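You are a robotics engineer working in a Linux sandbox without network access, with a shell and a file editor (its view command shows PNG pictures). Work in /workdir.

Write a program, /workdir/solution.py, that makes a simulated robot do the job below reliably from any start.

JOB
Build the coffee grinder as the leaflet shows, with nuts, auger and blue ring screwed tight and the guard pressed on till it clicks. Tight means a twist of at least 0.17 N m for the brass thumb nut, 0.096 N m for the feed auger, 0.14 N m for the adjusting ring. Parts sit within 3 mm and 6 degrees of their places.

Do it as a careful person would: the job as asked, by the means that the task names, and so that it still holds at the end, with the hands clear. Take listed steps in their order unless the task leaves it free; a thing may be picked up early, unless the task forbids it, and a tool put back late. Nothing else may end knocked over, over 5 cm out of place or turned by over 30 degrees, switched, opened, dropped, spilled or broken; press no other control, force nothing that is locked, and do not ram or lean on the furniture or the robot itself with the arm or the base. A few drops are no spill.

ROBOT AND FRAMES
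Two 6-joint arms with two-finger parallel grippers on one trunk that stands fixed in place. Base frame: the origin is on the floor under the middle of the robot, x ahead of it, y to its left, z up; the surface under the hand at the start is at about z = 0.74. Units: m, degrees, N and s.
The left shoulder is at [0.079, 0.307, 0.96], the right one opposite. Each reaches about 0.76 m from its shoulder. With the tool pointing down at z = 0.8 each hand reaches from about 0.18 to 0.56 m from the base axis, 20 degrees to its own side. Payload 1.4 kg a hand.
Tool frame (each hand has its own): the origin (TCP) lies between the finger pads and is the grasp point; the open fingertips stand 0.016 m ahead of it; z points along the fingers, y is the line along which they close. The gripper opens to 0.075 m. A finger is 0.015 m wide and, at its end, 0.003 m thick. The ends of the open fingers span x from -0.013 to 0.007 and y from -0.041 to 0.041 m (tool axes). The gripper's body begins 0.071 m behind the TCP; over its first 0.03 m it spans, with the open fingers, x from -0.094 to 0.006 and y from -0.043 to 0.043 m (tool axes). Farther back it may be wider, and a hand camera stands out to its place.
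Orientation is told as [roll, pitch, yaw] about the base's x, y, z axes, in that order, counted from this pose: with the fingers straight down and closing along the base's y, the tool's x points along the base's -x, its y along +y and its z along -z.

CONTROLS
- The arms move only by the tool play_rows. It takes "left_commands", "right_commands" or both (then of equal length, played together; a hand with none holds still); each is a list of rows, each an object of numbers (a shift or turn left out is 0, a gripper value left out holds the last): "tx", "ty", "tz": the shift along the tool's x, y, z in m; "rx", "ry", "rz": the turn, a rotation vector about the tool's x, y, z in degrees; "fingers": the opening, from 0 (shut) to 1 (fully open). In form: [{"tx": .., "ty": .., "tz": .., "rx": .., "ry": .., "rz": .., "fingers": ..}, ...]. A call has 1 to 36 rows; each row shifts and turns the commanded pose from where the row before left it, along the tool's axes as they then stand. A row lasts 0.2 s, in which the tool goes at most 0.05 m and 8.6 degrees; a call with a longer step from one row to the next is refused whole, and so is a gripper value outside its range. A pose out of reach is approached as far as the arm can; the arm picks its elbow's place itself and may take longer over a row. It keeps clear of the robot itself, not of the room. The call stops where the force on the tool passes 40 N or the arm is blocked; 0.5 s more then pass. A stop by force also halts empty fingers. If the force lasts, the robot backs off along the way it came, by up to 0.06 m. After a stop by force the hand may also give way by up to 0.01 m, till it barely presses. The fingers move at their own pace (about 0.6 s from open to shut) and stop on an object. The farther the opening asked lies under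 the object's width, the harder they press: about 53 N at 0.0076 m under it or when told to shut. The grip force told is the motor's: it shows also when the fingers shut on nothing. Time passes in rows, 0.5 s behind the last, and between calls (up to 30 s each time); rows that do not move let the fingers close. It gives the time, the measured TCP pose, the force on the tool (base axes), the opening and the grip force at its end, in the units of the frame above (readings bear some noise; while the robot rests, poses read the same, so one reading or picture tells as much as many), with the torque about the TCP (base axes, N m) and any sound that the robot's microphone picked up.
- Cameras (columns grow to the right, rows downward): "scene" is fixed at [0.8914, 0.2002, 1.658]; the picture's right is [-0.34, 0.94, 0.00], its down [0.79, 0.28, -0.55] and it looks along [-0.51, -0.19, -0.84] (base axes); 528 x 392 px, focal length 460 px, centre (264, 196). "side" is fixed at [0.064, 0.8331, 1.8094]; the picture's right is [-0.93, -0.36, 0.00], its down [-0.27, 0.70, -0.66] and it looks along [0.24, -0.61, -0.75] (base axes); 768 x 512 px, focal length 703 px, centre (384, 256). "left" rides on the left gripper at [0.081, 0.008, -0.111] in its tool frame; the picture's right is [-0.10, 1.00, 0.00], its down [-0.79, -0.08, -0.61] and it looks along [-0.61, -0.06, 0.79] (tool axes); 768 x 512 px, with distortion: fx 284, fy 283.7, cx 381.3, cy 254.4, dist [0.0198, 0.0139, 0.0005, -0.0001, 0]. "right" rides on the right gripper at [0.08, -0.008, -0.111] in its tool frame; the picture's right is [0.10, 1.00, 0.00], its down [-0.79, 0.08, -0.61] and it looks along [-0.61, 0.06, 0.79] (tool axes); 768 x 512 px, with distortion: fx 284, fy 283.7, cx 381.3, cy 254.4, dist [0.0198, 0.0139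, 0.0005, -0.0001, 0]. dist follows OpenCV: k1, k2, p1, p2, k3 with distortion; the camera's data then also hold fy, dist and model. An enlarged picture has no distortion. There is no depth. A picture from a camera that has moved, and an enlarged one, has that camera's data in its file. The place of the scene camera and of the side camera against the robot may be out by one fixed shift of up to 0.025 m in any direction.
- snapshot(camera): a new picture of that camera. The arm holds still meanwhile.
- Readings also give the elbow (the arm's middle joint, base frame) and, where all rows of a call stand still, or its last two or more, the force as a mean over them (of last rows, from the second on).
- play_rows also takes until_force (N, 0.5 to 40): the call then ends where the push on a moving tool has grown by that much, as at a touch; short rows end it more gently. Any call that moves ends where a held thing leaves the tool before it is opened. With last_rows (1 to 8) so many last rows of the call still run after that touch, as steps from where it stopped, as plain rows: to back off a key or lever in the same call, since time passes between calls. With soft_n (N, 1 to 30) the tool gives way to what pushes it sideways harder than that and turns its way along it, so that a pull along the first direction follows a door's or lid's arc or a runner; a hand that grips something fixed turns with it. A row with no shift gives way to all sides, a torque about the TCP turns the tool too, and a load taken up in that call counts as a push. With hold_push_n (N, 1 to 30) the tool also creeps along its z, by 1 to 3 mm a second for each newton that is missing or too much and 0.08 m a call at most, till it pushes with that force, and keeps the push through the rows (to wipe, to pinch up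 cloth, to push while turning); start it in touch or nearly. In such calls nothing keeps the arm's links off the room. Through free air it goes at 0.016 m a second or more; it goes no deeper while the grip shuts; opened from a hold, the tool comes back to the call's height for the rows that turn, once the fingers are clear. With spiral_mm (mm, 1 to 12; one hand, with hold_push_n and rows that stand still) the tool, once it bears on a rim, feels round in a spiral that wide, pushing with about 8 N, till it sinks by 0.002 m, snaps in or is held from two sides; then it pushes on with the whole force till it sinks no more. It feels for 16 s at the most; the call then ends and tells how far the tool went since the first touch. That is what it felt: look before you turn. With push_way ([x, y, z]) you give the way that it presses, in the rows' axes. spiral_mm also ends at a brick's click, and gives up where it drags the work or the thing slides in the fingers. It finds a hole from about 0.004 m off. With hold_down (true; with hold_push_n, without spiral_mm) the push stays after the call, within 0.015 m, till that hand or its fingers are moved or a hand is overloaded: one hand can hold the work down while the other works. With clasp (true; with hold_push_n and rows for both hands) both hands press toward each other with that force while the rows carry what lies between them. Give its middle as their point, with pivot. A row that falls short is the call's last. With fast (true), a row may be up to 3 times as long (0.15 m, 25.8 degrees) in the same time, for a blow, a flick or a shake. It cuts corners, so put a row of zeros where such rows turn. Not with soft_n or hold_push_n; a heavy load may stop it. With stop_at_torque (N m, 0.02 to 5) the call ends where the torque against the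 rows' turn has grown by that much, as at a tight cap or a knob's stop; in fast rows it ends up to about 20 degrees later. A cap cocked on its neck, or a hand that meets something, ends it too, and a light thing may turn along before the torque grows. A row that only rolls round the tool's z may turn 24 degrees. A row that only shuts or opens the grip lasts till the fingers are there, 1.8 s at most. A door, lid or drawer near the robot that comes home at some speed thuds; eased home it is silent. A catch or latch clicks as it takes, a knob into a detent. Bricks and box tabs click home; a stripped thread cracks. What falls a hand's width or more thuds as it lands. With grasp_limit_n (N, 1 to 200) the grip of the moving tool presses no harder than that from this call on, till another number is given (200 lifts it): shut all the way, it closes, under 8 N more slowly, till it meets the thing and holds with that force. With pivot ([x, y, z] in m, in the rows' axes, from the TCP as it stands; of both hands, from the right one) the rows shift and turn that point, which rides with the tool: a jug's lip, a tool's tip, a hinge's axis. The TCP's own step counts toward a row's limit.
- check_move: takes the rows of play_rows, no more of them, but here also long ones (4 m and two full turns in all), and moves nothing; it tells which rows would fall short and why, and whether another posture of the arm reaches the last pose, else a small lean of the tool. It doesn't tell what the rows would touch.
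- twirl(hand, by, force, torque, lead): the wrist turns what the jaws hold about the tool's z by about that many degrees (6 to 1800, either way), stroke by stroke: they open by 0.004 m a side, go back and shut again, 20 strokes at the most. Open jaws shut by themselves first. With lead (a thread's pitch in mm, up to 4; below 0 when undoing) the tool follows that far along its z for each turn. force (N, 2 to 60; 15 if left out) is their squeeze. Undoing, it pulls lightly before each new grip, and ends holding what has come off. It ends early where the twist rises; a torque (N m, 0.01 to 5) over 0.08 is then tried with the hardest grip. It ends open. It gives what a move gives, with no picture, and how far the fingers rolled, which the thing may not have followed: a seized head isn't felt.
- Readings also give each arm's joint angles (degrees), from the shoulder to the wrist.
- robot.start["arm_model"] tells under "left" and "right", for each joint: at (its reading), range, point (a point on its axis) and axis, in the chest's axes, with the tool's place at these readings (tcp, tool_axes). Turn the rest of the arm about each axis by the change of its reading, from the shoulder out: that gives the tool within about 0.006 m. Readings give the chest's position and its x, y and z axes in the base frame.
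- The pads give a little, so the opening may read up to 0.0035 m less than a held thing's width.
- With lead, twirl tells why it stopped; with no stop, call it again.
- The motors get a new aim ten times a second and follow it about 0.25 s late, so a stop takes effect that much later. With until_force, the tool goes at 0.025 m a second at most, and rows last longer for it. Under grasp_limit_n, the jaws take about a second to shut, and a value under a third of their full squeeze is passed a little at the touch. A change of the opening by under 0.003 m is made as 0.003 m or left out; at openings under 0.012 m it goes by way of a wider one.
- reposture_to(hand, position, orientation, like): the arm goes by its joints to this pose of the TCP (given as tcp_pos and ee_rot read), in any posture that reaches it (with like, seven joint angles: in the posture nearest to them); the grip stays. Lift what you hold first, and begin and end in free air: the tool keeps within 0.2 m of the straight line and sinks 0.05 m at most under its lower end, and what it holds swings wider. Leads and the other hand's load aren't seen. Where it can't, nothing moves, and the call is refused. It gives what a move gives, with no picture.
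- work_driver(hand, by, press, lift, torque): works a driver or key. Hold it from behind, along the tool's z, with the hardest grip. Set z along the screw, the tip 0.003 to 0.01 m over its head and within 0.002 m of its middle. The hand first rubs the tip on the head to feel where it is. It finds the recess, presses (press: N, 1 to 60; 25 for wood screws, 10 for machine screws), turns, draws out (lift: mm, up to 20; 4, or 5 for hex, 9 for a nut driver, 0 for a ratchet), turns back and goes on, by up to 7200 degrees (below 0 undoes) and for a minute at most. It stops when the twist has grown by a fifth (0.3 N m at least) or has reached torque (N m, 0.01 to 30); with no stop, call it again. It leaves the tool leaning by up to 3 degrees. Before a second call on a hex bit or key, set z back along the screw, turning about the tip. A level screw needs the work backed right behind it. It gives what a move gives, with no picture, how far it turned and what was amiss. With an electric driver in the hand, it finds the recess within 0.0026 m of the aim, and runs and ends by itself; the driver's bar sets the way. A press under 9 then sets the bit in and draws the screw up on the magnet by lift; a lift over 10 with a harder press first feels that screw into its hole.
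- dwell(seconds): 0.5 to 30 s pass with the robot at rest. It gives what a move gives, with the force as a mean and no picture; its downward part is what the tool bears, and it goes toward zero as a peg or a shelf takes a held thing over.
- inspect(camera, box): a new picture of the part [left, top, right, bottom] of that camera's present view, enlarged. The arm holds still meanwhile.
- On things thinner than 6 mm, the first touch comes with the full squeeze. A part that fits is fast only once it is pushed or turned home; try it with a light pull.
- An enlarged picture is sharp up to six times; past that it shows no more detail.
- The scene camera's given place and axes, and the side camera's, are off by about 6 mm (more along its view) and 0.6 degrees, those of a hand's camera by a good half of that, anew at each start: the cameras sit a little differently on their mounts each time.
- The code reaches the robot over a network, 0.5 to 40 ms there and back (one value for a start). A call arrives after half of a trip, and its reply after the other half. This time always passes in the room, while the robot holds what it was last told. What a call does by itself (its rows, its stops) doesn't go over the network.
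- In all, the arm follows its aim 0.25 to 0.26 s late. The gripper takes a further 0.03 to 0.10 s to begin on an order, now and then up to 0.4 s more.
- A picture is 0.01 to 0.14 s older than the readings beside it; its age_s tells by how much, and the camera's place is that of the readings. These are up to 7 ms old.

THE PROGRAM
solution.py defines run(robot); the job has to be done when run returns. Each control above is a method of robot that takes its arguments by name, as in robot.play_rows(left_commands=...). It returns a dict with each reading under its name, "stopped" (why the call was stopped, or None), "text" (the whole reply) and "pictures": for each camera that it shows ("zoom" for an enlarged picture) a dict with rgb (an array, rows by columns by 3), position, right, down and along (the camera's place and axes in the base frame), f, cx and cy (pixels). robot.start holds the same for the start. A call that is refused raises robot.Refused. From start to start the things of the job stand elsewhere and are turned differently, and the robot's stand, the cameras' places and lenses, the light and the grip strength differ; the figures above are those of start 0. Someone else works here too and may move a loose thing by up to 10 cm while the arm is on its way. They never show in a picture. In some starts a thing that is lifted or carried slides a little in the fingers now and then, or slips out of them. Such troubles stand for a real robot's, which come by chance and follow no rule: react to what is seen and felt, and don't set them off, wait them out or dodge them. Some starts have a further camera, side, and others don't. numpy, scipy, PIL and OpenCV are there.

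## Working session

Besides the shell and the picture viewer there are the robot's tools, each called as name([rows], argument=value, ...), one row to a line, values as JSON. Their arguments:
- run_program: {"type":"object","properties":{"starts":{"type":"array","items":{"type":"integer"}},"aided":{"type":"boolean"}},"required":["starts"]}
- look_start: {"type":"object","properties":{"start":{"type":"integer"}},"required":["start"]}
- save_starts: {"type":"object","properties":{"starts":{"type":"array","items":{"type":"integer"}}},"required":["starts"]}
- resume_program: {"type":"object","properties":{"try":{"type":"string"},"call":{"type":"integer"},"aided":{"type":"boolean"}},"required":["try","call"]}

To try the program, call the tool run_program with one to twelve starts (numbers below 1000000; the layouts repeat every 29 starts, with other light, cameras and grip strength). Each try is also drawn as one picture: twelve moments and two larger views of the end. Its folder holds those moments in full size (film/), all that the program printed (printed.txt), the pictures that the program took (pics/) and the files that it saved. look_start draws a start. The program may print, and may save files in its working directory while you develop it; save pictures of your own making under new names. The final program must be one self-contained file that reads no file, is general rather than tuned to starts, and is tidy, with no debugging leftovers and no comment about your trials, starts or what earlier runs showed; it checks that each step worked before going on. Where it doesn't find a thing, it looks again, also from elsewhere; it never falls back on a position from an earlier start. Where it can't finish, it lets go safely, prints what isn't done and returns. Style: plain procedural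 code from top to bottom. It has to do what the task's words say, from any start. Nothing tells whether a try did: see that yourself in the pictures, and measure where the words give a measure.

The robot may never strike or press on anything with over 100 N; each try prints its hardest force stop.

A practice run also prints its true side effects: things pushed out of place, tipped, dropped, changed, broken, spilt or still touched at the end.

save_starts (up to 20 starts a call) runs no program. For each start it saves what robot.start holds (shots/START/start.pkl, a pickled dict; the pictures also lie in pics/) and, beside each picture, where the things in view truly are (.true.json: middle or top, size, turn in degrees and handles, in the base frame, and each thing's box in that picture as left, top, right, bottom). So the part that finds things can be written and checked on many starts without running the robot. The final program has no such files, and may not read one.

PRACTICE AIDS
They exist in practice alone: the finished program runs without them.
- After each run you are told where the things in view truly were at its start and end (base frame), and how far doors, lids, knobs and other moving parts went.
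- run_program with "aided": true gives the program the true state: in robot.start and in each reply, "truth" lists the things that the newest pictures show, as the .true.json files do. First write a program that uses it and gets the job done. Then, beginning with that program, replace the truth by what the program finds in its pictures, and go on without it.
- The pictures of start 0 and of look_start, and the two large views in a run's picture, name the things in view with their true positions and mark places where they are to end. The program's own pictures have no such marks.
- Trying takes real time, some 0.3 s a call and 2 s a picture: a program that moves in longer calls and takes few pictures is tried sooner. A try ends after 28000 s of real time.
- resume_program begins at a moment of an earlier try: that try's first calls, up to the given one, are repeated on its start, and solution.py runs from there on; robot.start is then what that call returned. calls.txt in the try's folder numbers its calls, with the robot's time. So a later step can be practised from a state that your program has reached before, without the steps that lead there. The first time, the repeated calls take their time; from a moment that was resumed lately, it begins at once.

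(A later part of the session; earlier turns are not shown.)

```bash
cd /workdir; cat src/70_work.py; cat dev/devkit.py dev/x6.py
```

```text
# ---------------------------------------------------------------- handling parts

def seat_of(kind, number):
    """Where a part belongs, going by the part that it rests on."""
    host = {SPRING: CHAMBER, CARRIER: CHAMBER, BURR: CARRIER, RING: CARRIER, GASKET: RING, GUARD: RING}.get(kind)
    if host is None:
        return job.base.pose @ kind.seats[number]
    under = parts_of(host)[0].seat
    under = frame(turn(UP * heading(under[:, 0])), under[:3, 3])
    return job.base.pose @ under @ inverse(host.seats[0]) @ kind.seats[number]


def take(item, way):
    arm, kind, grasp = way.arm, item.kind, way.grasp
    item.pose = way.pick @ grasp
    item.refused.append((arm, way.pick))
    anchor(arm)
    descend_to(arm, shifted(way.pick, UP * 25 * MM), way.width + SPARE)
    view, radius = look_at(arm, ball(centre_of(item), extent(kind) + 16 * MM)), extent(kind) + kind.height / 2
    spread = (2.5 * MM, 2.5 * MM, 0.8 * MM, 1 * DEG, 1 * DEG, 2 * DEG)
    starts = item.pose, slid(kind.solids, item.pose, view, centre_of(item), extent(kind), 7 * MM)
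    found = max((fit(kind.solids, pose, [view], radius, fine_grains(kind), spread, slack=0.05 * MM) for pose in starts),
                key=lambda guess: guess.score)
    if found.score < 0.45 * item.score:
        raise Failed("the %s isn't under the hand" % kind.name)
    item.pose = found.pose
    pick = item.pose @ inverse(grasp)
    glide(arm, shifted(pick, UP * 12 * MM), learn=True)
    settle(arm, shifted(pick, UP * 12 * MM), UP * TIP, tolerance(1.5, 4, 2.5, 3), 3)
    glide(arm, pick)
    settle(arm, pick, UP * TIP, tolerance(2, 1.3, 3, 3), 3)
    set_fingers(arm, (way.width - 6 * MM) * (kind is GASKET), kind.squeeze)
    if abs(arm.opening - way.width + 1 * MM) > 3.5 * MM and kind is not GASKET:
        raise Failed("the fingers missed the %s" % kind.name)
    item.grasp, item.home = inverse(hand_pose(arm)) @ item.pose, item.pose
    item.grasp[1, 3] = grasp[1, 3]
    arm.held, arm.width, arm.grip_width = item, way.width, arm.opening
    if kind is not BASE:
        rise(arm)


def rise(arm, pace=1):
    """Lifts the hand straight up; if it is over what is built, then clear of that."""
    pose = hand_pose(arm)
    top = max(carried(item.pose, item.kind.hull)[:, 2].max() for item in built())
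    needed = (top + 8 * MM - hand_points(arm, pose)[:, 2].min()) * (flat_length(pose[:3, 3] - job.base.pose[:3, 3]) < 0.09)
    follow(arm, nearest_joints(arm, [shifted(pose, UP * height) for height in np.linspace(0, max(needed, 28 * MM), 5)[1:]]), pace=pace)


def set_down(arm, pose):
    """Sets the held part on the ground."""
    item = arm.held
    goal = pose @ inverse(item.grasp)
    descend_to(arm, shifted(goal, UP * 22 * MM))
    glide(arm, shifted(goal, UP * 5 * MM), learn=True)
    glide(arm, shifted(goal, -UP * 2 * MM))
    settle(arm, shifted(goal, -UP * 1 * MM), item.grasp[:3, 3], tolerance(20, 2, 4, 20), 2)
    let_go(arm)
    item.pose = righted(item.kind, item.pose)
    withdraw(arm)


def lined_up(arm, seat):
    """The tool's pose that puts the held part on seat with the least turn."""
    item = arm.held
    spin = heading((inverse(seat) @ hand_pose(arm) @ item.grasp)[:, 0])
    if item.kind.folds:
        spin -= wrap(spin, 2 * np.pi / item.kind.folds)
    return seat @ frame(turn(UP * spin)) @ inverse(item.grasp)


def height_over(arm, seat):
    return (hand_pose(arm) @ arm.held.grasp)[2, 3] - seat[2, 3]


def shoulder_sink(arm, point):
    """How a point of the tool moves for each radian that the shoulder alone lets it down."""
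    pose, points, axes = chain(arm, true_joints(arm))
    return cross(axes[1], carried(pose, point) - points[1])


def sink(arm, point, depth):
    """Lets the hand down, or up, by the shoulder alone, as far as it goes without force."""
    end = carried(hand_pose(arm), point)[2] - depth
    for more in np.array([0, 1.5, 3]) * MM * np.sign(depth):
        left = carried(hand_pose(arm), point)[2] - end
        if left * np.sign(depth) < 2.5 * MM or (more > 0 and arm.force[2] > 4):
            return
        follow(arm, [true_joints(arm) + np.eye(6)[1] * (left + more) / -shoulder_sink(arm, point)[2]])


def aim_over(arm, seat):
    """Sets the part where the shoulder alone will lower it onto its pin."""
    kind, foot = arm.held.kind, arm.held.grasp[:3, 3]
    slope = shoulder_sink(arm, foot)
    slope /= -slope[2]
    shear = np.eye(6)
    shear[:2, 2] = slope[:2]
    goal = shifted(lined_up(arm, seat), UP * (kind.entry - 1 * MM) - slope * (HOVER + 1 * MM))
    spin = np.clip(0.6 * MM / kind.radius / DEG, 0, 3) if kind.folds else 20
    if norm((goal - hand_pose(arm))[:3, 3]) > 7 * MM:
        glide(arm, goal, learn=True)
    return settle(arm, goal, foot, tolerance(0.7, 3, 2.5 if kind.radius > 20 * MM else 4, spin) @ shear, 8)


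def on_pin(arm):
    """Whether something holds the part back as the wrist sways it to and fro along the gap between the fingers."""
    foot, aim = arm.held.grasp[:3, 3], arm.aim.copy()
    pose, points, axes = chain(arm, true_joints(arm))
    start, ways, sway = carried(pose, foot), [], np.zeros(6)
    sway[3:5] = unit(np.linalg.solve(jacobian(start, points, axes)[:2, 3:5], cross(UP, pose[:3, 1])[:2])) * 2.3 * DEG
    for side in (1, -1):
        send(arm, [aim + side * sway / 2, aim + side * sway])
        ways.append(flat_length(carried(hand_pose(arm), foot) - start))
    send(arm, [aim])
    return max(ways) < 4.5 * MM


def has_entered(arm, number):
    """Whether the held part, let down, is on its pin or in its bore. Where something stopped it, the pictures tell."""
    kind = arm.held.kind
    if height_over(arm, seat_of(kind, number)) < max(kind.entry - 4.5 * MM, 1.5 * MM) and arm.force[2] < 2.5 and not kind.tight:
        return kind is not SPRING or on_pin(arm)
    follow(arm, [true_joints(arm)])
    sight_held(arm)
    offset = (hand_pose(arm) @ arm.held.grasp - seat_of(kind, number))[:3, 3]
    depth = kind.entry - offset[2]
    return depth > 2 * MM and flat_length(offset) < (2.6 * MM if depth > 4 * MM else 2 * MM)


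def enter(arm, number):
    """Gets the held part onto its pin or into its bore."""
    item, kind = arm.held, arm.held.kind
    for aside in np.array([0, 0.6, 1.6, -1.4, 3, -2.6]) * MM:
        if sight_held(arm) < (0.42 if kind is GASKET else 0.15):
            raise Failed("the %s isn't seen in the fingers" % kind.name)
        seat = seat_of(kind, number)
        aim_over(arm, shifted(seat, aside * unit(cross(UP, hand_pose(arm)[:3, 1]))))
        sink(arm, item.grasp[:3, 3], height_over(arm, seat) - max(kind.entry - 7 * MM, -1 * MM))
        if has_entered(arm, number):
            return seat_of(kind, number)
        glide(arm, shifted(hand_pose(arm), UP * (kind.entry + HOVER + 3 * MM - height_over(arm, seat))))
    raise Failed("the %s doesn't go onto its place" % kind.name)


def let_go(arm):
    """Opens the fingers; where they meet something in opening, then a little higher."""
    item = arm.held
    item.pose, arm.held = hand_pose(arm) @ item.grasp, None
    follow(arm, [true_joints(arm)])
    for _ in range(4):
        set_fingers(arm, arm.width + 5 * MM)
        if arm.opening > arm.width:
            break
        set_fingers(arm, arm.opening - 3.5 * MM)
        sink(arm, UP * TIP, -5 * MM)
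    return item


def withdraw(arm):
    rise(arm, 1.5)
    set_fingers(arm, OPEN)


def confirm(arm, item, number, highest):
    """Looks, if need be from other sides too, whether a part is on its pin. Tells how far it stands over its seat."""
    for yaw in (None, -50, 50):
        seat = seat_of(item.kind, number)
        if yaw:
            travel(arm, viewpoint(arm, seat[:3, 3] + item.kind.middle, yaw * DEG, 0.07), OPEN)
        height, score = sight_seated(arm, item, seat, 0, highest)
        if score > (0.28 if item.kind is CONE else 0.38):
            return height
    item.seat = None
    raise Failed("the %s isn't on its place" % item.kind.name)


def put_on(way, number):
    """Brings the held part to its place and lets it slide down there."""
    arm = way.arm
    item, kind, job.clicked = arm.held, arm.held.kind, False
    descend_to(arm, shifted(way.place @ way.grasp @ inverse(item.grasp), UP * (kind.entry + 12 * MM)))
    watch(arm, way.place[:3, 3] + UP * kind.entry / 2)
    seat = enter(arm, number)
    if kind is GASKET:
        # The fingers squeeze the gasket narrower than its ring, so they have to open above that.
        sink(arm, item.grasp[:3, 3], height_over(arm, seat) - 5.5 * MM)
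    else:
        glide(arm, shifted(lined_up(arm, seat), UP * max(way.stop or -1 * MM, kind.release)))
    let_go(arm)
    drop = item.pose[2, 3] - seat[2, 3]
    item.pose = shifted(item.pose, -UP * drop)
    item.seat = inverse(job.base.pose) @ item.pose
    withdraw(arm)
    return confirm(arm, item, number, max(drop, 0) + 3 * MM)


def press_plan(item, top, opening, avoid):
    """The handiest arm and pose that set both fingertips on a part's top, turned away from the poses to avoid."""
    poses = GRASP_TURNS.copy()
    corner = poses[..., :3, 2] * TIP - poses[..., :3, 0] * np.clip(poses[..., 2:3, 0] * 0.1, -5 * MM, 5 * MM)
    poses[..., :3, 3] = top - corner
    costs = np.array([strain(arm, poses, opening, 30 * MM, 2 * DEG) for arm in job.arms])
    costs += ((LEANS - 11 * DEG) / (15 * DEG)) ** 2 + sum(3 * (poses[..., :3, 1] @ bad[:3, 1]) ** 2 for bad in avoid)
    cloud = cloud_near(top, item)
    for k in np.argsort(costs.ravel())[:400]:
        index = np.unravel_index(k, costs.shape)
        if np.isfinite(costs[index]) and room_at(poses[index[1:]], opening, cloud) > 1.5 * MM:
            return job.arms[index[0]], poses[index[1:]]
    raise Failed("no hand can press on the %s" % item.kind.name)


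def press(item, number, height, avoid):
    """Presses a part down with the fingertips, harder and harder, until it clicks or the force is spent."""
    kind, seat, opening = item.kind, seat_of(item.kind, number), 2 * item.kind.crown - 2 * MM
    arm, pose = press_plan(item, seat[:3, 3] + UP * (height + kind.crown_height), opening, avoid)
    avoid.append(pose)
    descend_to(arm, shifted(pose, UP * 20 * MM), OPEN)
    watch(arm, seat[:3, 3])
    pose = shifted(pose, -UP * height)
    height = confirm(arm, item, number, kind.entry)
    pose = shifted(pose, (seat_of(kind, number) - seat)[:3, 3] + UP * height)
    set_fingers(arm, opening)
    glide(arm, shifted(pose, UP * 4 * MM), learn=True)
    settle(arm, shifted(pose, UP * 4 * MM), UP * TIP, tolerance(1.3, 2.5, 3, 8), 4)
    glide(arm, shifted(pose, -UP * 1 * MM))
    for force in np.arange(5, 2 * kind.push, 4.5):
        low = (hand_pose(arm) - pose)[2, 3]
        stopped = glide(arm, shifted(pose, UP * (low - 1 * MM)), push=-UP * force, may_stop=True)
        if stopped or job.clicked or arm.force[2] > kind.push:
            break
    follow(arm, [true_joints(arm)])
    withdraw(arm)
    return confirm(arm, item, number, max(height, 0) + 2 * MM)


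def nudge(item):
    """Draws a part that the fingers can't get round into the open, with the fingertips on its top."""
    points, centre = carried(item.pose, item.kind.hull), centre_of(item)
    cloud, room = cloud_near(centre, item), item.kind.radius + 20 * MM
    away = max((level(angle) * 24 * MM for angle in SPINS), key=lambda way: min(flat_length(cloud - centre - way).min(), room)
               - 0.3 * min(span(arm, centre + way) for arm in job.arms))
    arm, pose = press_plan(item, points[np.argmax(points[:, 2] - 0.1 * flat_length(points - centre))], 0, [])
    descend_to(arm, shifted(pose, UP * 12 * MM), 0)
    glide(arm, shifted(pose, UP * 3 * MM), learn=True)
    settle(arm, shifted(pose, UP * 3 * MM), UP * TIP, tolerance(1.5, 2, 4, 10), 3)
    for goal in (pose, shifted(pose, away)):
        glide(arm, goal, push=-UP * 3)
    withdraw(arm)
    item.pose = shifted(item.pose, away * 0.7)


def stroke_plan(item, low):
    """The longest run of tool poses, clockwise round a seated part, along which the fingers can hold it."""
    table, widths, dislike = grasp_table(item.kind)
    cloud, best = cloud_near(low, item), None
    for arm in sorted(job.arms, key=lambda arm: span(arm, low)):
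        for poses, width, extra in zip(frame(None, low) @ table[:3], widths, dislike):
            cost = strain(arm, poses, width, item.kind.entry + 10 * MM)
            for lean in np.flatnonzero((LEANS > -1 * DEG) & (LEANS < 51 * DEG)):
                run = []
                for spin in range(2 * len(SPINS), 0, -1):
                    pose = poses[spin % len(SPINS), lean]
                    fits = np.isfinite(cost[spin % len(SPINS), lean]) and room_at(pose, width + 10 * MM, cloud) > 3 * MM
                    run = run + [pose] if fits else []
                    merit = min(len(run), 42) - 4 * extra - LEANS[lean] / (5 * DEG) - 20 * span(arm, low)
                    if len(run) > 3 and (best is None or merit > best.merit):
                        best = Record(arm=arm, merit=merit, poses=run, width=width, low=low)
    if best is None:
        raise Failed("no hand can turn the %s" % item.kind.name)
    return best


def tighten(arm, item, axis, wide):
    """With a firm grip, turns on in small steps until the wrist bears well over the twist that is asked for."""
    set_fingers(arm, 0, 40)
    start, joints, aim = hand_pose(arm), true_joints(arm), arm.aim.copy()
    wanted, angle, twist = 1.5 * item.kind.tight + 0.08, 0.0, -0.1
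    while twist < wanted and angle < 50 * DEG:
        angle += max((wanted + 0.06 - twist) / STIFFNESS[5], 1.2 * DEG)
        send(arm, [aim + joint_path(arm, [turned(start, -UP * angle, axis)])[0] - joints])
        twist = (arm.torque[2] + (abs(arm.aim[5] - arm.joints[5]) - arm.lag[:, 5].mean()) * STIFFNESS[5]) / 2
    follow(arm, [true_joints(arm)])
    set_fingers(arm, wide)
    if twist < wanted:
        glide(arm, start)
    return twist >= wanted


def rewind(arm, path):
    follow(arm, path[:np.argmin(np.abs(path[:, 5] - true_joints(arm)[5])) + 1][::-1], learn=True, pace=2.9)


def screw(item, number):
    """Screws a part down by light strokes, whose slip spares the thread, and then tightens it."""
    kind, seat = item.kind, seat_of(item.kind, number)
    run = stroke_plan(item, seat[:3, 3])
    arm, wide, height = run.arm, run.width + 10 * MM, item.pose[2, 3] - seat[2, 3]
    descend_to(arm, shifted(run.poses[0], UP * (height + 25 * MM)), wide)
    watch(arm, seat[:3, 3])
    height, _ = sight_seated(arm, item, seat, height, kind.entry)
    advance, met = kind.pitch * len(run.poses) / len(SPINS), False
    for stroke, spent in enumerate(np.arange(-height, height + 6 * MM + 3 * advance, advance), 1):
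        seat, near = seat_of(kind, number), 2.2 * MM + 0.25 * max(spent, 0)
        poses = [shifted(pose, seat[:3, 3] - run.low + UP * max(height, 0)) for pose in run.poses]
        path = joint_path(arm, poses)
        if stroke == 1:
            glide(arm, poses[0], learn=True)
        if settle(arm, poses[0], UP * TIP, tolerance(2.2 - 0.7 * met, 1.6, 5, 10), 2) > 5:
            raise Failed("the fingers are caught beside the %s" % kind.name)
        if met and height < near and tighten(arm, item, seat[:3, 3], wide):
            withdraw(arm)
            return confirm(arm, item, number, 3 * MM)
        set_fingers(arm, 0, kind.stroke_grip)
        stop = {"stop_at_torque": 0.07} if height < near + advance and not met else {}
        met = follow(arm, path, push=-UP * 2, pace=2, may_stop=True, **stop) or height < -1 * MM
        set_fingers(arm, wide)
        rewind(arm, path)
        height -= advance
        if met or stroke % max(4, 80 // len(poses)) == 0:
            height, _ = sight_seated(arm, item, seat, max(height, 0), max(height, 0) + 3 * MM)
    raise Failed("the %s doesn't screw down" % kind.name)

import re, pickle, time, sys, os, glob, json, functools, traceback
np.set_printoptions(precision=2,suppress=True,linewidth=170)
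KINDS={k.name:k for k in [TRAY,BASE,PEG,REST]+LEAFLET}
def start_number(): return int(os.getcwd().split('start')[-1].split('_')[0])
TRUE=[]
class Proxy:
    def __init__(s,robot,calls=0): s.r=robot;s.keys=set();s.calls=calls;s.Refused=robot.Refused;s.start=robot.start
    def __getattr__(s,name):
        def call(**k):
            out=getattr(s.r,name)(**k);s.calls+=1
            if out.get('truth'): TRUE[:]=out['truth']
            if 'clock' in out:
                odd=[l for l in out['text'].split('\n') if not any(l.startswith(w) for w in ('clock','left_','right_','chest'))and l.strip()]
                keys=set(out)-s.keys;s.keys|=keys
                if keys: say('NEW KEYS',{k:out[k] for k in keys if k not in ('pictures','truth','text')})
                shapes={re.sub(r'[-0-9.]+','#',l) for l in odd}-s.keys;s.keys|=shapes
                if out['stopped'] or shapes or any(w in out['text'] for w in ('click','thud','crack','reach','sound')): say('  !!',out['stopped'],*[l[:300] for l in odd])
            return out
        return call
T0=time.time()
LOGF=open('log.txt','w') if 'start' in os.getcwd() else sys.stdout
def say(*a):
    if not hasattr(job,'reply'): return
    if any(w in str(a[0]) for w in ('FAILED','GAVE','cpu','SEARCH')) and LOGF is not sys.stdout: print(job.robot.calls,*[str(x)[:100] for x in a[:4]])
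    print('%d t%.0f r%.0f'%(job.robot.calls,job.reply['clock'],time.time()-T0),*a,flush=True,file=LOGF)
class Pk(pickle.Pickler):
    def persistent_id(s,o):
        if isinstance(o,Record) and KINDS.get(getattr(o,'name',0)) is o: return ('kind',o.name)
        if isinstance(o,Proxy) or (isinstance(o,np.ndarray) and o.ndim>=2 and o.shape[:2]==(512,768)): return ('none',0)
    def reducer_override(s,o):
        return (dict,(),None,None,iter([('__rec',1),*vars(o).items()])) if isinstance(o,Record) else NotImplemented
class Un(pickle.Unpickler):
    def persistent_load(s,p): return KINDS[p[1]] if p[0]=='kind' else None
def revive(o,memo):
    if id(o) in memo: return memo[id(o)]
    if isinstance(o,dict) and o.get('__rec'):
        r=memo[id(o)]=Record();vars(r).update({k:revive(v,memo) for k,v in o.items() if k!='__rec'});return r
    if isinstance(o,(list,tuple)): return type(o)(revive(v,memo) for v in o)
    if isinstance(o,dict): return {k:revive(v,memo) for k,v in o.items()}
    return o
def thaw(f): raw=Un(f).load();return revive(raw,{})
def checkpoint(tag=''):
    job.reply={k:v for k,v in job.reply.items() if k!='pictures'}
    with open('ck%d.pkl'%job.robot.calls,'wb') as f: Pk(f).dump(job)
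    say('CHECKPOINT',tag)
def upgrade():
    for o,d in [(job,dict(tours=1,clicked=False,base_lost=False,clutter=np.zeros((0,3))))]+[(a,dict(push=np.zeros(3),width=0.0)) for a in job.arms]+[(i,dict(rating=0.5)) for i in job.things]:
        for k,v in d.items(): vars(o).setdefault(k,v)
    if hasattr(job,'fittings'): return
    job.boards.sort(key=lambda b:b.pose[1,3]);job.lost=[];job.tours=1;job.random=np.random.default_rng(1)
    job.fittings=[thing(k,b.pose@frame(None,np.array([x,y,8])*MM)) for b,f in zip(job.boards,BOARD_FITTINGS) for k,x,y in f]
    for a in job.arms: a.lag=LAG.copy()
def restore(robot,run,call):
    vars(job).update(vars(thaw(open(f'/workdir/runs/{run}/ck{call}.pkl','rb'))));job.robot=Proxy(robot,call)
    upgrade()
    for a in job.arms: a.lag=a.lag if a.lag.ndim==2 else LAG.copy();anchor(a)
def mm(v): return np.round(np.asarray(v)/MM,1)
def rel(P,Q):
    e=inverse(Q)@P;return '%s tilt %.1f spin %.1f'%(mm(e[:3,3]),slant(e)/DEG,heading(e[:,0])/DEG)
def describe(P):
    if P is None: return 'NONE'
    f=lambda T:'l%d r%d y%d'%(np.arcsin(-T[2,0])/DEG,np.arcsin(T[2,1])/DEG,wrap(heading(-T[:,0])-bearing(P.arm,T[:3,3]))/DEG)
    return '%s c%.1f [%s]->[%s] stop %.0f w%.0f g%s'%(P.arm.name[0],P.cost,f(P.pick),f(P.place),P.stop/MM,P.width/MM,np.round(P.grasp[:3,3]/MM))
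def state(a): return 'F %s T %s open %.1f grip %.0f'%(a.force,a.torque,a.opening/MM,job.reply[a.name+'_grip_force'])
def wrap_log(name,after,before=None):
    f=globals()[name]
    @functools.wraps(f)
    def g(*a,**k):
        b=before(*a,**k) if before else None
        out=f(*a,**k);after(out,b,*a,**k);return out
    globals()[name]=g
def draw(view,groups,size=384):
    im=(255*(view.rgb/255.)**0.7).astype(np.uint8)
    for solids,cover,col in groups:
        p,w=outline(solids,view.pose[:3,3],1.2*MM,cover)
        for q in pixels_of(view,p): cv2.circle(im,tuple(np.int32(np.clip(q,-5000,5000)*16)),20,col,-1,cv2.LINE_AA,4)
    return im
RECENT=[]
def _view(out,b,*a,**k):
    out.call=job.robot.calls;RECENT.append(out);del RECENT[:-3]
wrap_log('make_view',_view)
def snap(tag,n,item,pose,others=True):
    views=RECENT[-n:];own=placed(item.kind.solids,pose);rest=solids_of([i for i in built() if i is not item]) if others else []
    hands=[gripper(hand_pose(a),a.opening) for a in job.arms] if others else []
    ims=[draw(v,[(own,rest+hands,(255,0,0))]+([(rest,own+hands,(0,255,255))] if rest else [])) for v in views]
    os.makedirs('ov',exist_ok=True);name='ov/%03d_%s_%s'%(job.robot.calls,tag,item.kind.name.replace(' ','')[-8:])
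    cv2.imwrite(name+'.jpg',np.hstack(ims)[...,::-1],[1,88])
    with open(name+'.pkl','wb') as f: Pk(f).dump(Record(png=[cv2.imencode('.jpg',v.rgb,[1,97,cv2.IMWRITE_JPEG_SAMPLING_FACTOR,cv2.IMWRITE_JPEG_SAMPLING_FACTOR_444])[1] for v in views],views=views,item=item,pose=pose,things=job.things,arms=job.arms,boards=job.boards,base=job.base))
def _study(out,b,item): say('study',item.kind.name,'%.2f'%out,'moved',mm(centre_of(item)-b),'at',mm(centre_of(item)),'tilt %.0f'%(slant(item.pose)/DEG));snap('study',2,item,item.pose,False)
wrap_log('study',_study,lambda item:centre_of(item))
def _held(out,b,arm):
    it=arm.held;say(' held %.2f'%out,'views',np.array([v.score for v in RECENT[-2:]]),'grasp change',mm(it.grasp[:3,3]-b[0][:3,3]),turn_vector(it.grasp[:3,:3]@b[0][:3,:3].T)/DEG,'base',rel(job.base.pose,b[1]));snap('held',2,it,hand_pose(arm)@it.grasp)
wrap_log('sight_held',_held,lambda arm:(arm.held.grasp.copy(),job.base.pose.copy()))
def _seated(out,b,arm,item,*a):
    s=min(item.kind.seats,key=lambda s:norm((s-item.seat)[:3,3]));say(' seated',item.kind.name,'h %.1f sc %.2f'%(out[0]/MM,out[1]),np.array([v.score for v in RECENT[-2:]]),rel(item.seat,s),true_rel(item));snap('seat',2,item,item.pose)
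wrap_log('sight_seated',_seated)
def _settle(out,b,arm,goal,point,*a,**k):
    e=pose_error(goal@frame(None,point),hand_pose(arm)@frame(None,point));say('  settle %d moves'%(job.robot.calls-b[0]),'from',mm(b[1][:3]),'to %.1f'%out,mm(e[:3]),e[3:]/DEG)
wrap_log('settle',_settle,lambda arm,goal,point,*a,**k:(job.robot.calls,pose_error(goal@frame(None,point),hand_pose(arm)@frame(None,point))))
def _sink(out,b,arm,point,depth,*a,**k): say('  sink',mm(depth),'went',mm(carried(hand_pose(arm),point)-b),state(arm))
wrap_log('sink',_sink,lambda arm,point,*a,**k:carried(hand_pose(arm),point))
wrap_log('set_fingers',lambda out,b,arm,o,*a,**k: o==0 and say('  shut',state(arm)))
wrap_log('take',lambda *a:0,lambda item,way:say('take',item.kind.name,describe(way),'to',np.int32(way.place[:3,3]/MM)))
wrap_log('on_pin',lambda out,b,arm:say('  on pin',out,[round(norm((chain(arm,m[4])[0]-chain(arm,MOVES[b][2][1])[0])[:2,3])/MM,1) for m in MOVES[b:]]),lambda arm:len(MOVES))
MOVES=[]
def _send(out,b,arm,aims,*a,**k): MOVES.append((job.robot.calls,arm.name,b,arm.aim.copy(),arm.joints.copy(),arm.force,arm.torque,arm.opening,arm.held and arm.held.kind.name))
wrap_log('send',_send,lambda arm,*a,**k:(arm.aim.copy(),arm.joints.copy()))
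def finish(): pickle.dump(MOVES,open('moves.pkl','wb'))
def _survey(out,b):
    for a in job.arms: say(a.name,a.offset/DEG,turn_vector(a.stand[:3,:3])/DEG,'lag',(a.lag/DEG).ravel())
    say(*['%s %s t%d r%.2f;'%(i.kind.name,np.int32(centre_of(i)/MM),slant(i.pose)/DEG,getattr(i,'rating',0)) for i in job.things])
wrap_log('survey',_survey)

def true_rel(item,pose=None):
    B=[t for t in TRUE if t['name']==BASE.name];T=[t for t in TRUE if t['name']==item.kind.name]
    if not B or not T: return ''
    b=frame(turn(UP*B[0]['yaw']*DEG),[*B[0]['centre'][:2],TABLE]);own=carried(inverse(job.base.pose),carried(item.pose if pose is None else pose,item.kind.middle))
    t=min(T,key=lambda t:norm(carried(inverse(b),t['centre'])-own));c=carried(inverse(b),t['centre'])
    return '| TRUE %s z %.0f-%.0f tilt %s yaw %.0f'%(mm(c[:2]),*(np.array(t['foot_top_z'])-TABLE)/MM,t['tilt'],wrap((t['yaw']-B[0]['yaw'])*DEG)/DEG)
def _follow(out,b,arm,path,*a,**k):
    if 'stop_at_torque' in k: say('  stroke',out,state(arm),'%.0f'%((arm.joints[5]-b)/DEG))
wrap_log('follow',_follow,lambda arm,*a,**k:arm.joints[5])
wrap_log('tighten',lambda out,b,arm,*a:say('  tighten',out,'steps',[(round((m[3]-m[4])[5]/DEG,1),float(m[6][2])) for m in MOVES[b+1:-2]]),lambda *a:len(MOVES))
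wrap_log('let_go',lambda out,b,arm,*a:say('  let go at z %.1f'%((out.pose[2,3]-job.base.pose[2,3])/MM),b),lambda arm,*a:state(arm))

def _entered(out,b,arm,n): say('  entered',out,mm((hand_pose(arm)@arm.held.grasp-seat_of(arm.held.kind,n))[:3,3]),'entry',mm(arm.held.kind.entry))
wrap_log('has_entered',_entered)
def _glide(out,b,arm,goal,*a,**k):
    if 'push' in k: e=pose_error(hand_pose(arm),goal);say('  push',k['push'],state(arm),'off',mm(e[:3]),e[3:]/DEG,'z',mm(hand_pose(arm)[2,3]-TABLE))
wrap_log('glide',_glide)
wrap_log('stroke_plan',lambda o,b,item,low: say('screw %s %s run %d lean %d'%(item.kind.name,o.arm.name[0],len(o.poses)*5,180-slant(o.poses[0])/DEG)))
wrap_log('press_plan',lambda o,b,item,*a: say('press %s %s lean %d'%(item.kind.name,o[0].name[0],180-slant(o[1])/DEG)))
wrap_log('base_goal',lambda o,b: say('base %s goal %s'%(mm(job.base.pose[:2,3]),None if o[0] is None else (mm(o[0][:2]),mm(beside_boards(o[0]))))))
def _sb(out,b): say('study base',mm(job.base.pose[:3,3]),'%.0f'%(heading(job.base.pose[:,0])/DEG),rel(job.base.pose,b));snap('base',2,job.base,job.base.pose,False)
wrap_log('study_base',_sb,lambda:job.base.pose.copy())
wrap_log('search',lambda o,b,k:say('SEARCH',k.name,*['%s %s t%d r%.2f;'%(i.kind.name,np.int32(centre_of(i)/MM),slant(i.pose)/DEG,getattr(i,'rating',0)) for i in loose()]))
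wrap_log('fit_part',lambda o,b,kind,n:checkpoint(kind.name+' cpu %.0f'%time.process_time()))
wrap_log('survey',lambda o,b:checkpoint('survey cpu %.0f'%time.process_time()))
wrap_log('bring_base',lambda o,b:checkpoint('base'))
class Timeout(BaseException): pass
LIMIT=9e9
def traced(name):
    f=globals()[name]
    def g(*a):
        if time.time()-T0>LIMIT: raise Timeout()
        try: return f(*a)
        except Failed as e: say('FAILED',e,'@','<'.join(x.name for x in traceback.extract_tb(e.__traceback__)[::-1] if x.name!='g'));raise
        except Exception: traceback.print_exc(file=LOGF);raise
    globals()[name]=g
for n in ('fit_part','bring_base','survey','recover'): traced(n)
_start_up=start_up
def start_up(robot): _start_up(robot if isinstance(robot,Proxy) else Proxy(robot))
def restore_snap(robot,run,ck,call):
    vars(job).update(vars(thaw(open(f'/workdir/runs/{run}/ck{ck}.pkl','rb'))));job.robot=Proxy(robot,call)
    S=thaw(open(glob.glob(f'/workdir/runs/{run}/ov/%03d_*.pkl'%call)[0],'rb'))
    job.things,job.arms,job.boards,job.base=S.things,S.arms,S.boards,S.base;upgrade();take_readings(robot.start)
import resource
def _rays(out,b,views):
    with open('survey%d.pkl'%job.robot.calls,'wb') as f: Pk(f).dump(Record(png=[cv2.imencode('.jpg',v.rgb,[1,97,cv2.IMWRITE_JPEG_SAMPLING_FACTOR,cv2.IMWRITE_JPEG_SAMPLING_FACTOR_444])[1] for v in views],views=views,arms=job.arms))
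wrap_log('matched_rays',_rays)
STRIKES=[0,0]
def counted(name):
    f=globals()[name]
    def g(*a):
        if STRIKES[0]>=MOST or STRIKES[1]>=3*MOST: raise Timeout()
        STRIKES[0]+=1;STRIKES[1]+=1;out=f(*a);STRIKES[0]=0;STRIKES[1]-=1;return out
    globals()[name]=g
for n in ('fit_part','bring_base','survey'): counted(n)
_run=run
def run(robot):
    global LIMIT,MOST
    LIMIT,MOST=7000,3
    try: _run(robot)
    except Timeout: say('GAVE UP',STRIKES)
    finally: say('cpu %.0f rss %d'%(time.process_time(),resource.getrusage(0).ru_maxrss/1024));finish()
```

```bash
cd /workdir; sed -n '262,280p' runs/030_start148/log.txt | cut -c1-330; echo; sed -n '198,215p' runs/030_start169/log.txt | cut -c1-330; cat dev/rd.py; cat dev/mock.py
```

```text
747 t1184 r2269  held 0.56 views [0.68 0.65] grasp change [ 1.5  0.  -1.9] [ 0.29  2.59 -0.26] base [0.1 0.9 0.1] tilt 0.2 spin 0.3
749 t1187 r2274   settle 1 moves from [ 1.  -1.4  0.9] to 0.8 [-0.1 -0.3  0.7] [ 0.58  0.05 -1.66]
751 t1189 r2280   sink 11.3 went [ -1.4  -1.3 -10.7] F [-1.3  0.7  0.1] T [ 0.03  0.02 -0.01] open 8.4 grip 27
754 t1192 r2287   on pin True [0.4, 1.8, 0.3]
754 t1192 r2287   entered True [ 0.4  0.2 13.8] entry 24.0
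757 t1195 r2296   let go at z 53.2 F [-1.   1.2  2.8] T [-0.04  0.   -0.02] open 8.4 grip 27
761 t1198 r2301  seated short spring h 0.4 sc 0.63 [0.66 0.63] [0.5 0.4 0.8] tilt 1.2 spin 0.3 
761 t1198 r2302 CHECKPOINT short spring cpu 135
767 t1204 r2311 NEW KEYS {'right hand out of reach, approached as far as the arm can': "row 8 (row 8: the arm would meet the robot's body; short by 0.004 m and 1.0 degrees)"}
767 t1204 r2311   !! None right hand out of reach, approached as far as the arm can: row 8 (row 8: the arm would meet the robot's body; short by 0.004 m and 1.0 degrees) right joints allow a turn about the tool's z of: [0.0, -150.0]
769 t1208 r2313 FAILED the right arm stopped: out of reach @ send<follow<travel<views_round<study<locate<fetch<fit_part
772 t1210 r2318   !! None right hand out of reach, approached as far as the arm can: row 8 (row 8: the arm would meet the robot's body; short by 0.006 m and 1.0 degrees) right joints allow a turn about the tool's z of: [100.0, -150.0]
774 t1214 r2320 FAILED the right arm stopped: out of reach @ send<follow<travel<views_round<study<locate<fetch<fit_part
777 t1216 r2325   !! None right hand out of reach, approached as far as the arm can: row 8 (row 8: the arm would meet the robot's body; short by 0.004 m and 1.0 degrees) right joints allow a turn about the tool's z of: [100.0, -150.0]
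779 t1220 r2327 FAILED the right arm stopped: out of reach @ send<follow<travel<views_round<study<locate<fetch<fit_part
779 t1220 r2327 GAVE UP [3, 3]
779 t1220 r2327 cpu 135 rss 263

515 t854 r1668   sink 12.3 went [-1.   1.3 -9.9] F [-0.5 -0.7  0.5] T [ 0.02  0.01 -0.01] open 49.0 grip 16
515 t854 r1668   entered True [-0.2  0.2 32.4] entry 37.0
518 t858 r1676   let go at z 62.0 F [ 1.  -1.8  3.9] T [ 0.11 -0.01  0.03] open 49.0 grip 16
522 t860 r1682  seated paddle wheel h 0.6 sc 0.62 [0.65 0.63] [-0.  -0.1  0.6] tilt 0.7 spin -0.0 
522 t860 r1683 CHECKPOINT paddle wheel cpu 111
529 t870 r1695 study cone burr 0.13 moved [-6.4  6.8  1.3] at [288.8 271.8 755. ] tilt 26
571 t932 r1787 SEARCH cone burr finger guard [ 505 -332  760] t0 r0.69; burr carrier [ 517 -211  759] t0 r0.64; adjusting ring [ 403 -210  756] t0 r0.67; hopper gasket [ 398 -304  752] t0 r0.74; ring burr [444 319 759] t0 r0.61; cone burr [272 284 748] t0 r0.69; feed auger [576 321 758] t0 r0.62; short spring [ 539 -281  755] t2
574 t944 r1797 NEW KEYS {'left hand out of reach, approached as far as the arm can': "row 5 (row 5: the arm would meet the robot's body; short by 0.004 m and 11.0 degrees)"}
574 t944 r1797   !! None left hand out of reach, approached as far as the arm can: row 5 (row 5: the arm would meet the robot's body; short by 0.004 m and 11.0 degrees) left joints allow a turn about the tool's z of: [0.0, -40.0]
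576 t947 r1798 FAILED the left arm stopped: out of reach @ send<follow<travel<views_round<study<locate<fetch<fit_part
577 t947 r1799   !! None left hand out of reach, approached as far as the arm can: row 1 (row 1: the arm would meet the robot's body; short by 0.004 m and 3.0 degrees) left joints allow a turn about the tool's z of: [0.0, -40.0]
579 t949 r1800 FAILED the left arm stopped: out of reach @ send<follow<travel<views_round<study<locate<fetch<fit_part
580 t949 r1801   !! None left hand out of reach, approached as far as the arm can: row 1 (row 1: the arm would meet the robot's body; short by 0.004 m and 3.0 degrees) left joints allow a turn about the tool's z of: [0.0, -40.0]
582 t952 r1802 FAILED the left arm stopped: out of reach @ send<follow<travel<views_round<study<locate<fetch<fit_part
582 t952 r1802 GAVE UP [3, 3]
582 t952 r1802 cpu 123 rss 279
"""Access to a run's checkpoints and snaps with the present code."""
import sys; sys.path.insert(0,'/workdir/dev')
exec(open('/workdir/dev/sol.py').read()+open('/workdir/dev/devkit.py').read().split('RECENT=[]')[0])
from vis0 import mosaic
import vis0
truth=lambda s: vis0.truth(s%29)
def ck(run,call): vars(job).update(vars(thaw(open(f'/workdir/runs/{run}/ck{call}.pkl','rb'))));upgrade()
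def picture(run,call):
    return cv2.imread(glob.glob(f'/workdir/runs/{run}/pics/%03d_*.png'%(call+1))[0])[...,::-1].copy()
def load_snap(pattern):
    f=sorted(glob.glob('/workdir/runs/'+pattern+'*.pkl'))[0];S=thaw(open(f,'rb'));run=f.split('/')[3]
    for v,p in zip(S.views,S.png): v.rgb=cv2.imdecode(p,1);vars(v).pop('open',0)
    job.things,job.arms,job.boards,job.base=S.things,S.arms,S.boards,S.base
    return S
"""The whole job on layouts from truth with an ideal robot and ideal vision; reports plans and near collisions."""
import sys; sys.path.insert(0,'/workdir/dev')
exec(open('/workdir/dev/sol.py').read()+open('/workdir/dev/devkit.py').read().split('RECENT=[]')[0])
import vis0
truth=lambda s: vis0.truth(s%29)
BOARDS=pickle.load(open('/workdir/dev/cache/boards.pkl','rb'))
LOG=[];STAT=Record(rows=0,calls=0)
def true_pose(t):
    k=KINDS[t['name']];R=turn(UP*t['yaw']*DEG);p=np.array(t['centre'])-UP*t['size'][2]/2
    if k is CHAMBER: p+=R@[0,.0045,0]
    if k is CARRIER: p-=R@[0,.0095,0]
    return frame(R,p)
def survey():
    s=job.layout;rng=np.random.default_rng(s);job.boards=[thing(TRAY,b) for b in BOARDS[s%29]];job.things=[job.base]
    job.cells=grid((0.14,-0.62),(0.84,0.72),4*MM,BOARD)
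    job.table=np.uint8(carried(inverse(job.boards[1].pose),job.cells)[...,0]>-0.21)
    job.fittings=[thing(k,b.pose@frame(None,np.array([x,y,8])*MM)) for b,f in zip(job.boards,BOARD_FITTINGS) for k,x,y in f]
    for t in truth(s):
        k=KINDS[t['name']];P=true_pose(t)
        if k is BASE: job.base.pose=P;continue
        if t['tilt']>2:
            tilt=t['tilt']*DEG;R=turn(UP*t['yaw']*DEG)@turn([0,tilt,0])
            c=np.array(t['centre']);g=unit(np.array([beside_boards(c+d)-beside_boards(c-d) for d in np.eye(3)*0.002])*[1,1,0])
            if t['tilt']>85: c+=g*(k.height/2+rng.uniform(1,5)*MM-beside_boards(c));g=turn(UP*rng.uniform(-20,20)*DEG)@g
            R=turn(unit(cross(UP,g))*tilt);P=frame(R,c-R@k.middle)
            if t['tilt']<85:
                for e in np.arange(-30,30)*MM:
                    Q=shifted(P,g*(e-beside_boards(c)));pts=carried(Q,k.hull)
                    if (pts[beside_boards(pts)<0,2]>BOARD-1.5*MM).all(): P=Q;break
        else:
            c=P[:3,3];g=unit(np.array([beside_boards(c+d)-beside_boards(c-d) for d in np.eye(3)*0.002])*[1,1,0])
            if P[2,3]>BOARD-2*MM: P=shifted(P,-g*max(beside_boards(c)+2*MM,0))
            else: P=shifted(P,g*max(k.radius-beside_boards(c),0))
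        job.things.append(thing(k,P))
    for _ in range(999):
        p=carried(job.boards[0].pose,[*rng.uniform(-.11,.11,2),.008])
        if all(flat_length(centre_of(i)-p)>i.kind.radius+0.04 for i in job.things): break
    job.things.append(thing(GUARD,frame(None,p)))
    if len(parts_of(SPRING))<3: job.things.append(thing(SPRING,job.boards[0].pose@frame(None,[-.08,-.04,.008])))
    job.clutter=np.zeros((0,3));job.foreign=job.table*0>0
    for a in job.arms: park(a)
def anchor(arm): pass
def caller(): return '<'.join(f.name for f in traceback.extract_stack()[-3:-8:-1] if f.name not in ('follow','persist','run','<module>','main'))
def send(arm,aims,opening=None,pace=1,**o):
    STAT.rows+=len(aims);STAT.calls+=1;who=caller();worst=(1,)
    if opening is not None: arm.opening=max(opening,job.width if opening==0 else 0)
    ff=jacobian(carried(hand_pose(arm),UP*TIP),*chain(arm,true_joints(arm))[1:])[:3].T@arm.push/STIFFNESS
    for aim in aims:
        aim=aim-ff
        j=np.clip(arm.joints,aim-arm.lag[1],aim+arm.lag[0]);arm.play=np.clip(arm.play+j-arm.joints,-PLAY,PLAY);arm.joints=j
        if os.environ.get('NOCHECK') or not any(w in who for w in ('travel','rise','take','withdraw')) : continue
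        h=hand_pose(arm);solids=[gripper(h,arm.opening)]+(placed(arm.held.kind.solids,h@arm.held.grasp) if arm.held else [])
        for it in things():
            if flat_length(centre_of(it)-h[:3,3])<0.22+it.kind.radius and not (it is job.target and 'travel' not in who):
                worst=min(worst,(clearance(solids,carried(it.pose,it.kind.hull[::3])).min(),it.kind.name))
        worst=min(worst,(arms_apart(arm,true_joints(arm),true_joints(other(arm)))-0.06,'other arm'))
        pts=carried(h,gripper_corners(arm.opening));worst=min(worst,((pts[:,2]-ground_height(pts)).min()+1*MM,'ground'))
    if worst[0]<(0 if 'travel' not in who else 3*MM): LOG.append('   NEAR %.1f %s %s'%(worst[0]/MM,worst[1],who))
    arm.aim=aims[-1].copy();job.clicked='press' in who
    return 'screw' in who and 'stop_at_torque' in o
look_at=lambda arm,points,border=12: None
slid=lambda solids,pose,*a,**k: pose
fit=lambda solids,pose,*a,**k: Record(pose=pose,score=0.6,count=100)
recognise=lambda item,views: 0.6
def study_base():
    views_round(job.base.pose[:3,3]+UP*0.03,0.13,0.16)
    if job.base_lost: job.base.pose=frame(turn(UP*job.random.uniform(-150,-30)*DEG),job.base.pose[:3,3])
    job.base_lost=False
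sight_held=lambda arm: 0.6
has_entered=lambda arm,n: True
tighten=lambda *a: True
def sight_seated(arm,item,seat,expected,highest):
    spin=heading((inverse(seat)@item.pose)[:,0])*bool(item.kind.folds);item.pose=seat@frame(turn(UP*spin));item.seat=inverse(job.base.pose)@item.pose
    return 0.0,0.6
def search(kind): LOG.append('   SEARCH');job.base_lost=False
def _take(item,way):
    job.width,job.target=way.width,item;who=caller()
    LOG.append('%s %s t%d %s'%('stage' if 'stage' in who else 'take ',item.kind.name[-8:],slant(item.pose)/DEG,describe(way)))
wrap_log('take',lambda *a:0,_take)
wrap_log('stroke_plan',lambda o,b,item,low: LOG.append('screw %s %s run %d lean %d'%(item.kind.name[-8:],o.arm.name[0],len(o.poses)*5,180-slant(o.poses[0])/DEG)))
wrap_log('press_plan',lambda o,b,item,*a: LOG.append('press %s %s lean %d'%(item.kind.name[-8:],o[0].name[0],180-slant(o[1])/DEG)))
wrap_log('base_goal',lambda o,b: LOG.append('base %s goal %s'%(mm(job.base.pose[:2,3]),None if o[0] is None else (mm(o[0][:2]),mm(beside_boards(o[0]))))))
class R:
    class Refused(Exception): pass
def main(s):
    R.start=pickle.load(open(f'/workdir/shots/{s%29}/start.pkl','rb'));job.layout=s;job.target=None;LOG.clear();STAT.rows=STAT.calls=0;t=time.process_time()
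    globals()['print']=lambda *a,**k: LOG.append(' '.join(map(str,a)))
    f=fit_part
    def g(*a):
        try: return f(*a)
        except Failed as e: LOG.append('   @'+'<'.join(x.name for x in traceback.extract_tb(e.__traceback__)[::-1] if x.name!='g'));raise
    globals()['fit_part']=g
    run(R)
    globals()['fit_part']=f
    del globals()['print']
    open(f'/tmp/mock{s}.txt','w').write('\n'.join(LOG)+'\n')
    costs=[(float(l.split(' c')[-1].split()[0]),l) for l in LOG if l.startswith('take ')]
    print(s,LOG[0],'stagings',sum(l.startswith('stage') for l in LOG),'rows',STAT.rows,'cpu %.0f'%(time.process_time()-t),LOG[-1])
    for l in sorted(set(LOG[:-1])):
        if l.startswith(('   ','Try','Not')): print(l)
    for c,l in costs:
        if c>8: print('    ',l)
    sys.stdout.flush()
if __name__=='__main__':
    for s in map(int,sys.argv[1:]): main(s)
```

```bash
cd /workdir; cat src/10_geom.py | head -120; grep -n "def gripper" -A28 src/32_solid.py src/36_parts.py src/30_cam.py | head -90; sed -n '765,780p' runs/030_start148/calls.txt | cut -c1-250; sed -n '572,583p' runs/030_start169/calls.txt | cut -c1-250
```

```text
# ---------------------------------------------------------------- geometry

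def norm(v):
    return float(np.sqrt(np.dot(v, v)))


def flat_length(v):
    return np.sqrt(dot(v[..., :2], v[..., :2]))


def unit(v):
    v = np.asarray(v, float)
    return v / np.maximum(np.sqrt(dot(v, v)), 1e-12)[..., None]


def dot(a, b):
    return np.einsum("...i,...i->...", a, b)


def cross(a, b):
    a, b = np.asarray(a), np.asarray(b)
    return a[..., [1, 2, 0]] * b[..., [2, 0, 1]] - a[..., [2, 0, 1]] * b[..., [1, 2, 0]]


def turn(vector):
    return cv2.Rodrigues(np.asarray(vector, float))[0]


def turn_vector(matrix):
    return Rotation.from_matrix(matrix).as_rotvec()


def wrap(angle, period=2 * np.pi):
    return (angle + period / 2) % period - period / 2


def angle_between(a, b):
    return float(np.arctan2(norm(cross(a, b)), np.dot(a, b)))


def heading(v):
    return float(np.arctan2(v[1], v[0]))


def level(angle):
    return np.array([np.cos(angle), np.sin(angle), 0.0])


def slant(pose):
    return angle_between(pose[:3, 2], UP)


def frame(rotation=None, origin=(0, 0, 0)):
    pose = np.eye(4)
    pose[:3, 3] = origin
    if rotation is not None:
        pose[:3, :3] = rotation
    return pose


def inverse(pose):
    return frame(pose[:3, :3].T, -pose[:3, :3].T @ pose[:3, 3])


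def carried(pose, points):
    return np.asarray(points) @ pose[:3, :3].T + pose[:3, 3]


def shifted(pose, shift):
    return frame(pose[:3, :3], pose[:3, 3] + shift)


def turned(pose, vector, centre):
    rotation = turn(vector)
    return frame(rotation @ pose[:3, :3], centre + rotation @ (pose[:3, 3] - centre))


def swing(a, b):
    """The shortest turn that takes direction a to direction b."""
    return unit(cross(a, b)) * angle_between(a, b)


def between(a, b, share):
    rotation = a[:3, :3] @ turn(share * turn_vector(a[:3, :3].T @ b[:3, :3]))
    return frame(rotation, a[:3, 3] + share * (b[:3, 3] - a[:3, 3]))


def tool_pose(position, yaw, lean=0.0, roll=0.0):
    """Fingers down, the camera looking along yaw; lean tips the fingers that way."""
    return frame(turn(UP * yaw) @ turn([0, -lean, 0]) @ turn([roll, 0, 0]) @ TOOL_DOWN, position)

src/32_solid.py:45:def gripper(pose, opening):
src/32_solid.py-46-    return Record(pose=pose, shape="gripper", opening=float(opening))
src/32_solid.py-47-
src/32_solid.py-48-
src/32_solid.py:49:def gripper_gap(x, y, z, opening):
src/32_solid.py-50-    back, side = TIP - z, np.abs(y) - opening / 2
src/32_solid.py-51-    thick = 2 * MM + 0.17 * back + 0.28 * np.maximum(back - 28 * MM, 0)
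src/32_solid.py-52-    finger = np.max([-back, back - 75 * MM, -side, side - thick, x - 6.5 * MM, -0.73 * (x + 6 * MM + 0.93 * back)], 0)
src/32_solid.py-53-    body = np.max([z + 55 * MM, x - 7 * MM, -94 * MM - x, np.abs(y) - 48 * MM], 0)
src/32_solid.py-54-    camera = np.sqrt((x - 87 * MM) ** 2 + y * y + (z + 120 * MM) ** 2) - 32 * MM
src/32_solid.py-55-    return np.minimum(np.minimum(finger, body), camera)
src/32_solid.py-56-
src/32_solid.py-57-
src/32_solid.py:58:def gripper_corners(opening):
src/32_solid.py-59-    side = opening / MM / 2
src/32_solid.py-60-    half = [(6.5, side + 2, 15.5), (-6, side + 2, 15.5), (-32, side + 7, -12), (-71, side + 27, -55),
src/32_solid.py-61-            (7, side + 27, -55), (-94, 48, -55), (-94, 48, -100), (100, 22, -95), (118, 15, -115), (72, 22, -90)]
src/32_solid.py-62-    return np.concatenate([half, np.array(half) * [1, -1, 1]]) * MM
src/32_solid.py-63-
src/32_solid.py-64-
src/32_solid.py-65-def placed(solids, pose):
src/32_solid.py-66-    return [altered(solid, pose=pose @ solid.pose) for solid in solids]
src/32_solid.py-67-
src/32_solid.py-68-
src/32_solid.py-69-def clearance(solids, points):
src/32_solid.py-70-    """About how far the points lie outside the solids."""
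src/32_solid.py-71-    rows = np.ones((4, np.size(points) // 3), np.float32)
src/32_solid.py-72-    rows[:3] = np.reshape(points, (-1, 3)).T
src/32_solid.py-73-    gap = np.full(rows.shape[1], np.inf, np.float32)
src/32_solid.py-74-    for solid in solids:
src/32_solid.py-75-        x, y, z = np.float32(inverse(solid.pose)[:3]) @ rows
src/32_solid.py-76-        if solid.shape == "gripper":
src/32_solid.py-77-            gap = np.minimum(gap, gripper_gap(x, y, z, solid.opening))
src/32_solid.py-78-            continue
src/32_solid.py-79-        if solid.shape == "coil":
src/32_solid.py-80-            wound = z - wrap(z - np.arctan2(y, x) * (solid.pitch / 2 / np.pi), solid.pitch)
src/32_solid.py-81-            gap = np.minimum(gap, np.hypot(np.hypot(x, y) - solid.radius, z - wound.clip(solid.low, solid.high)) - solid.half)
src/32_solid.py-82-            continue
src/32_solid.py-83-        if solid.shape == "round":
src/32_solid.py-84-            out, radius = np.sqrt(x * x + y * y / solid.squash ** 2), solid.radius
src/32_solid.py-85-            if solid.top != radius:
src/32_solid.py-86-                radius = radius + (solid.top - radius) * np.clip((z - solid.low) / (solid.high - solid.low), 0, 1)
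765 1204.1 s play_rows
766 1204.1 s inspect
767 1206.3 s play_rows
768 1207.0 s reposture_to
769 1207.7 s reposture_to
770 1210.1 s play_rows
771 1210.1 s inspect
772 1212.3 s play_rows
773 1213.1 s reposture_to
774 1213.8 s reposture_to
775 1216.4 s play_rows
776 1216.4 s inspect
777 1218.6 s play_rows
778 1219.3 s reposture_to
779 1220.1 s reposture_to
572 944.2 s play_rows
573 944.2 s inspect
574 945.8 s play_rows
575 946.5 s reposture_to
576 947.2 s reposture_to
577 948.0 s play_rows
578 948.7 s reposture_to
579 949.4 s reposture_to
580 950.2 s play_rows
581 950.9 s reposture_to
582 951.6 s reposture_to
```

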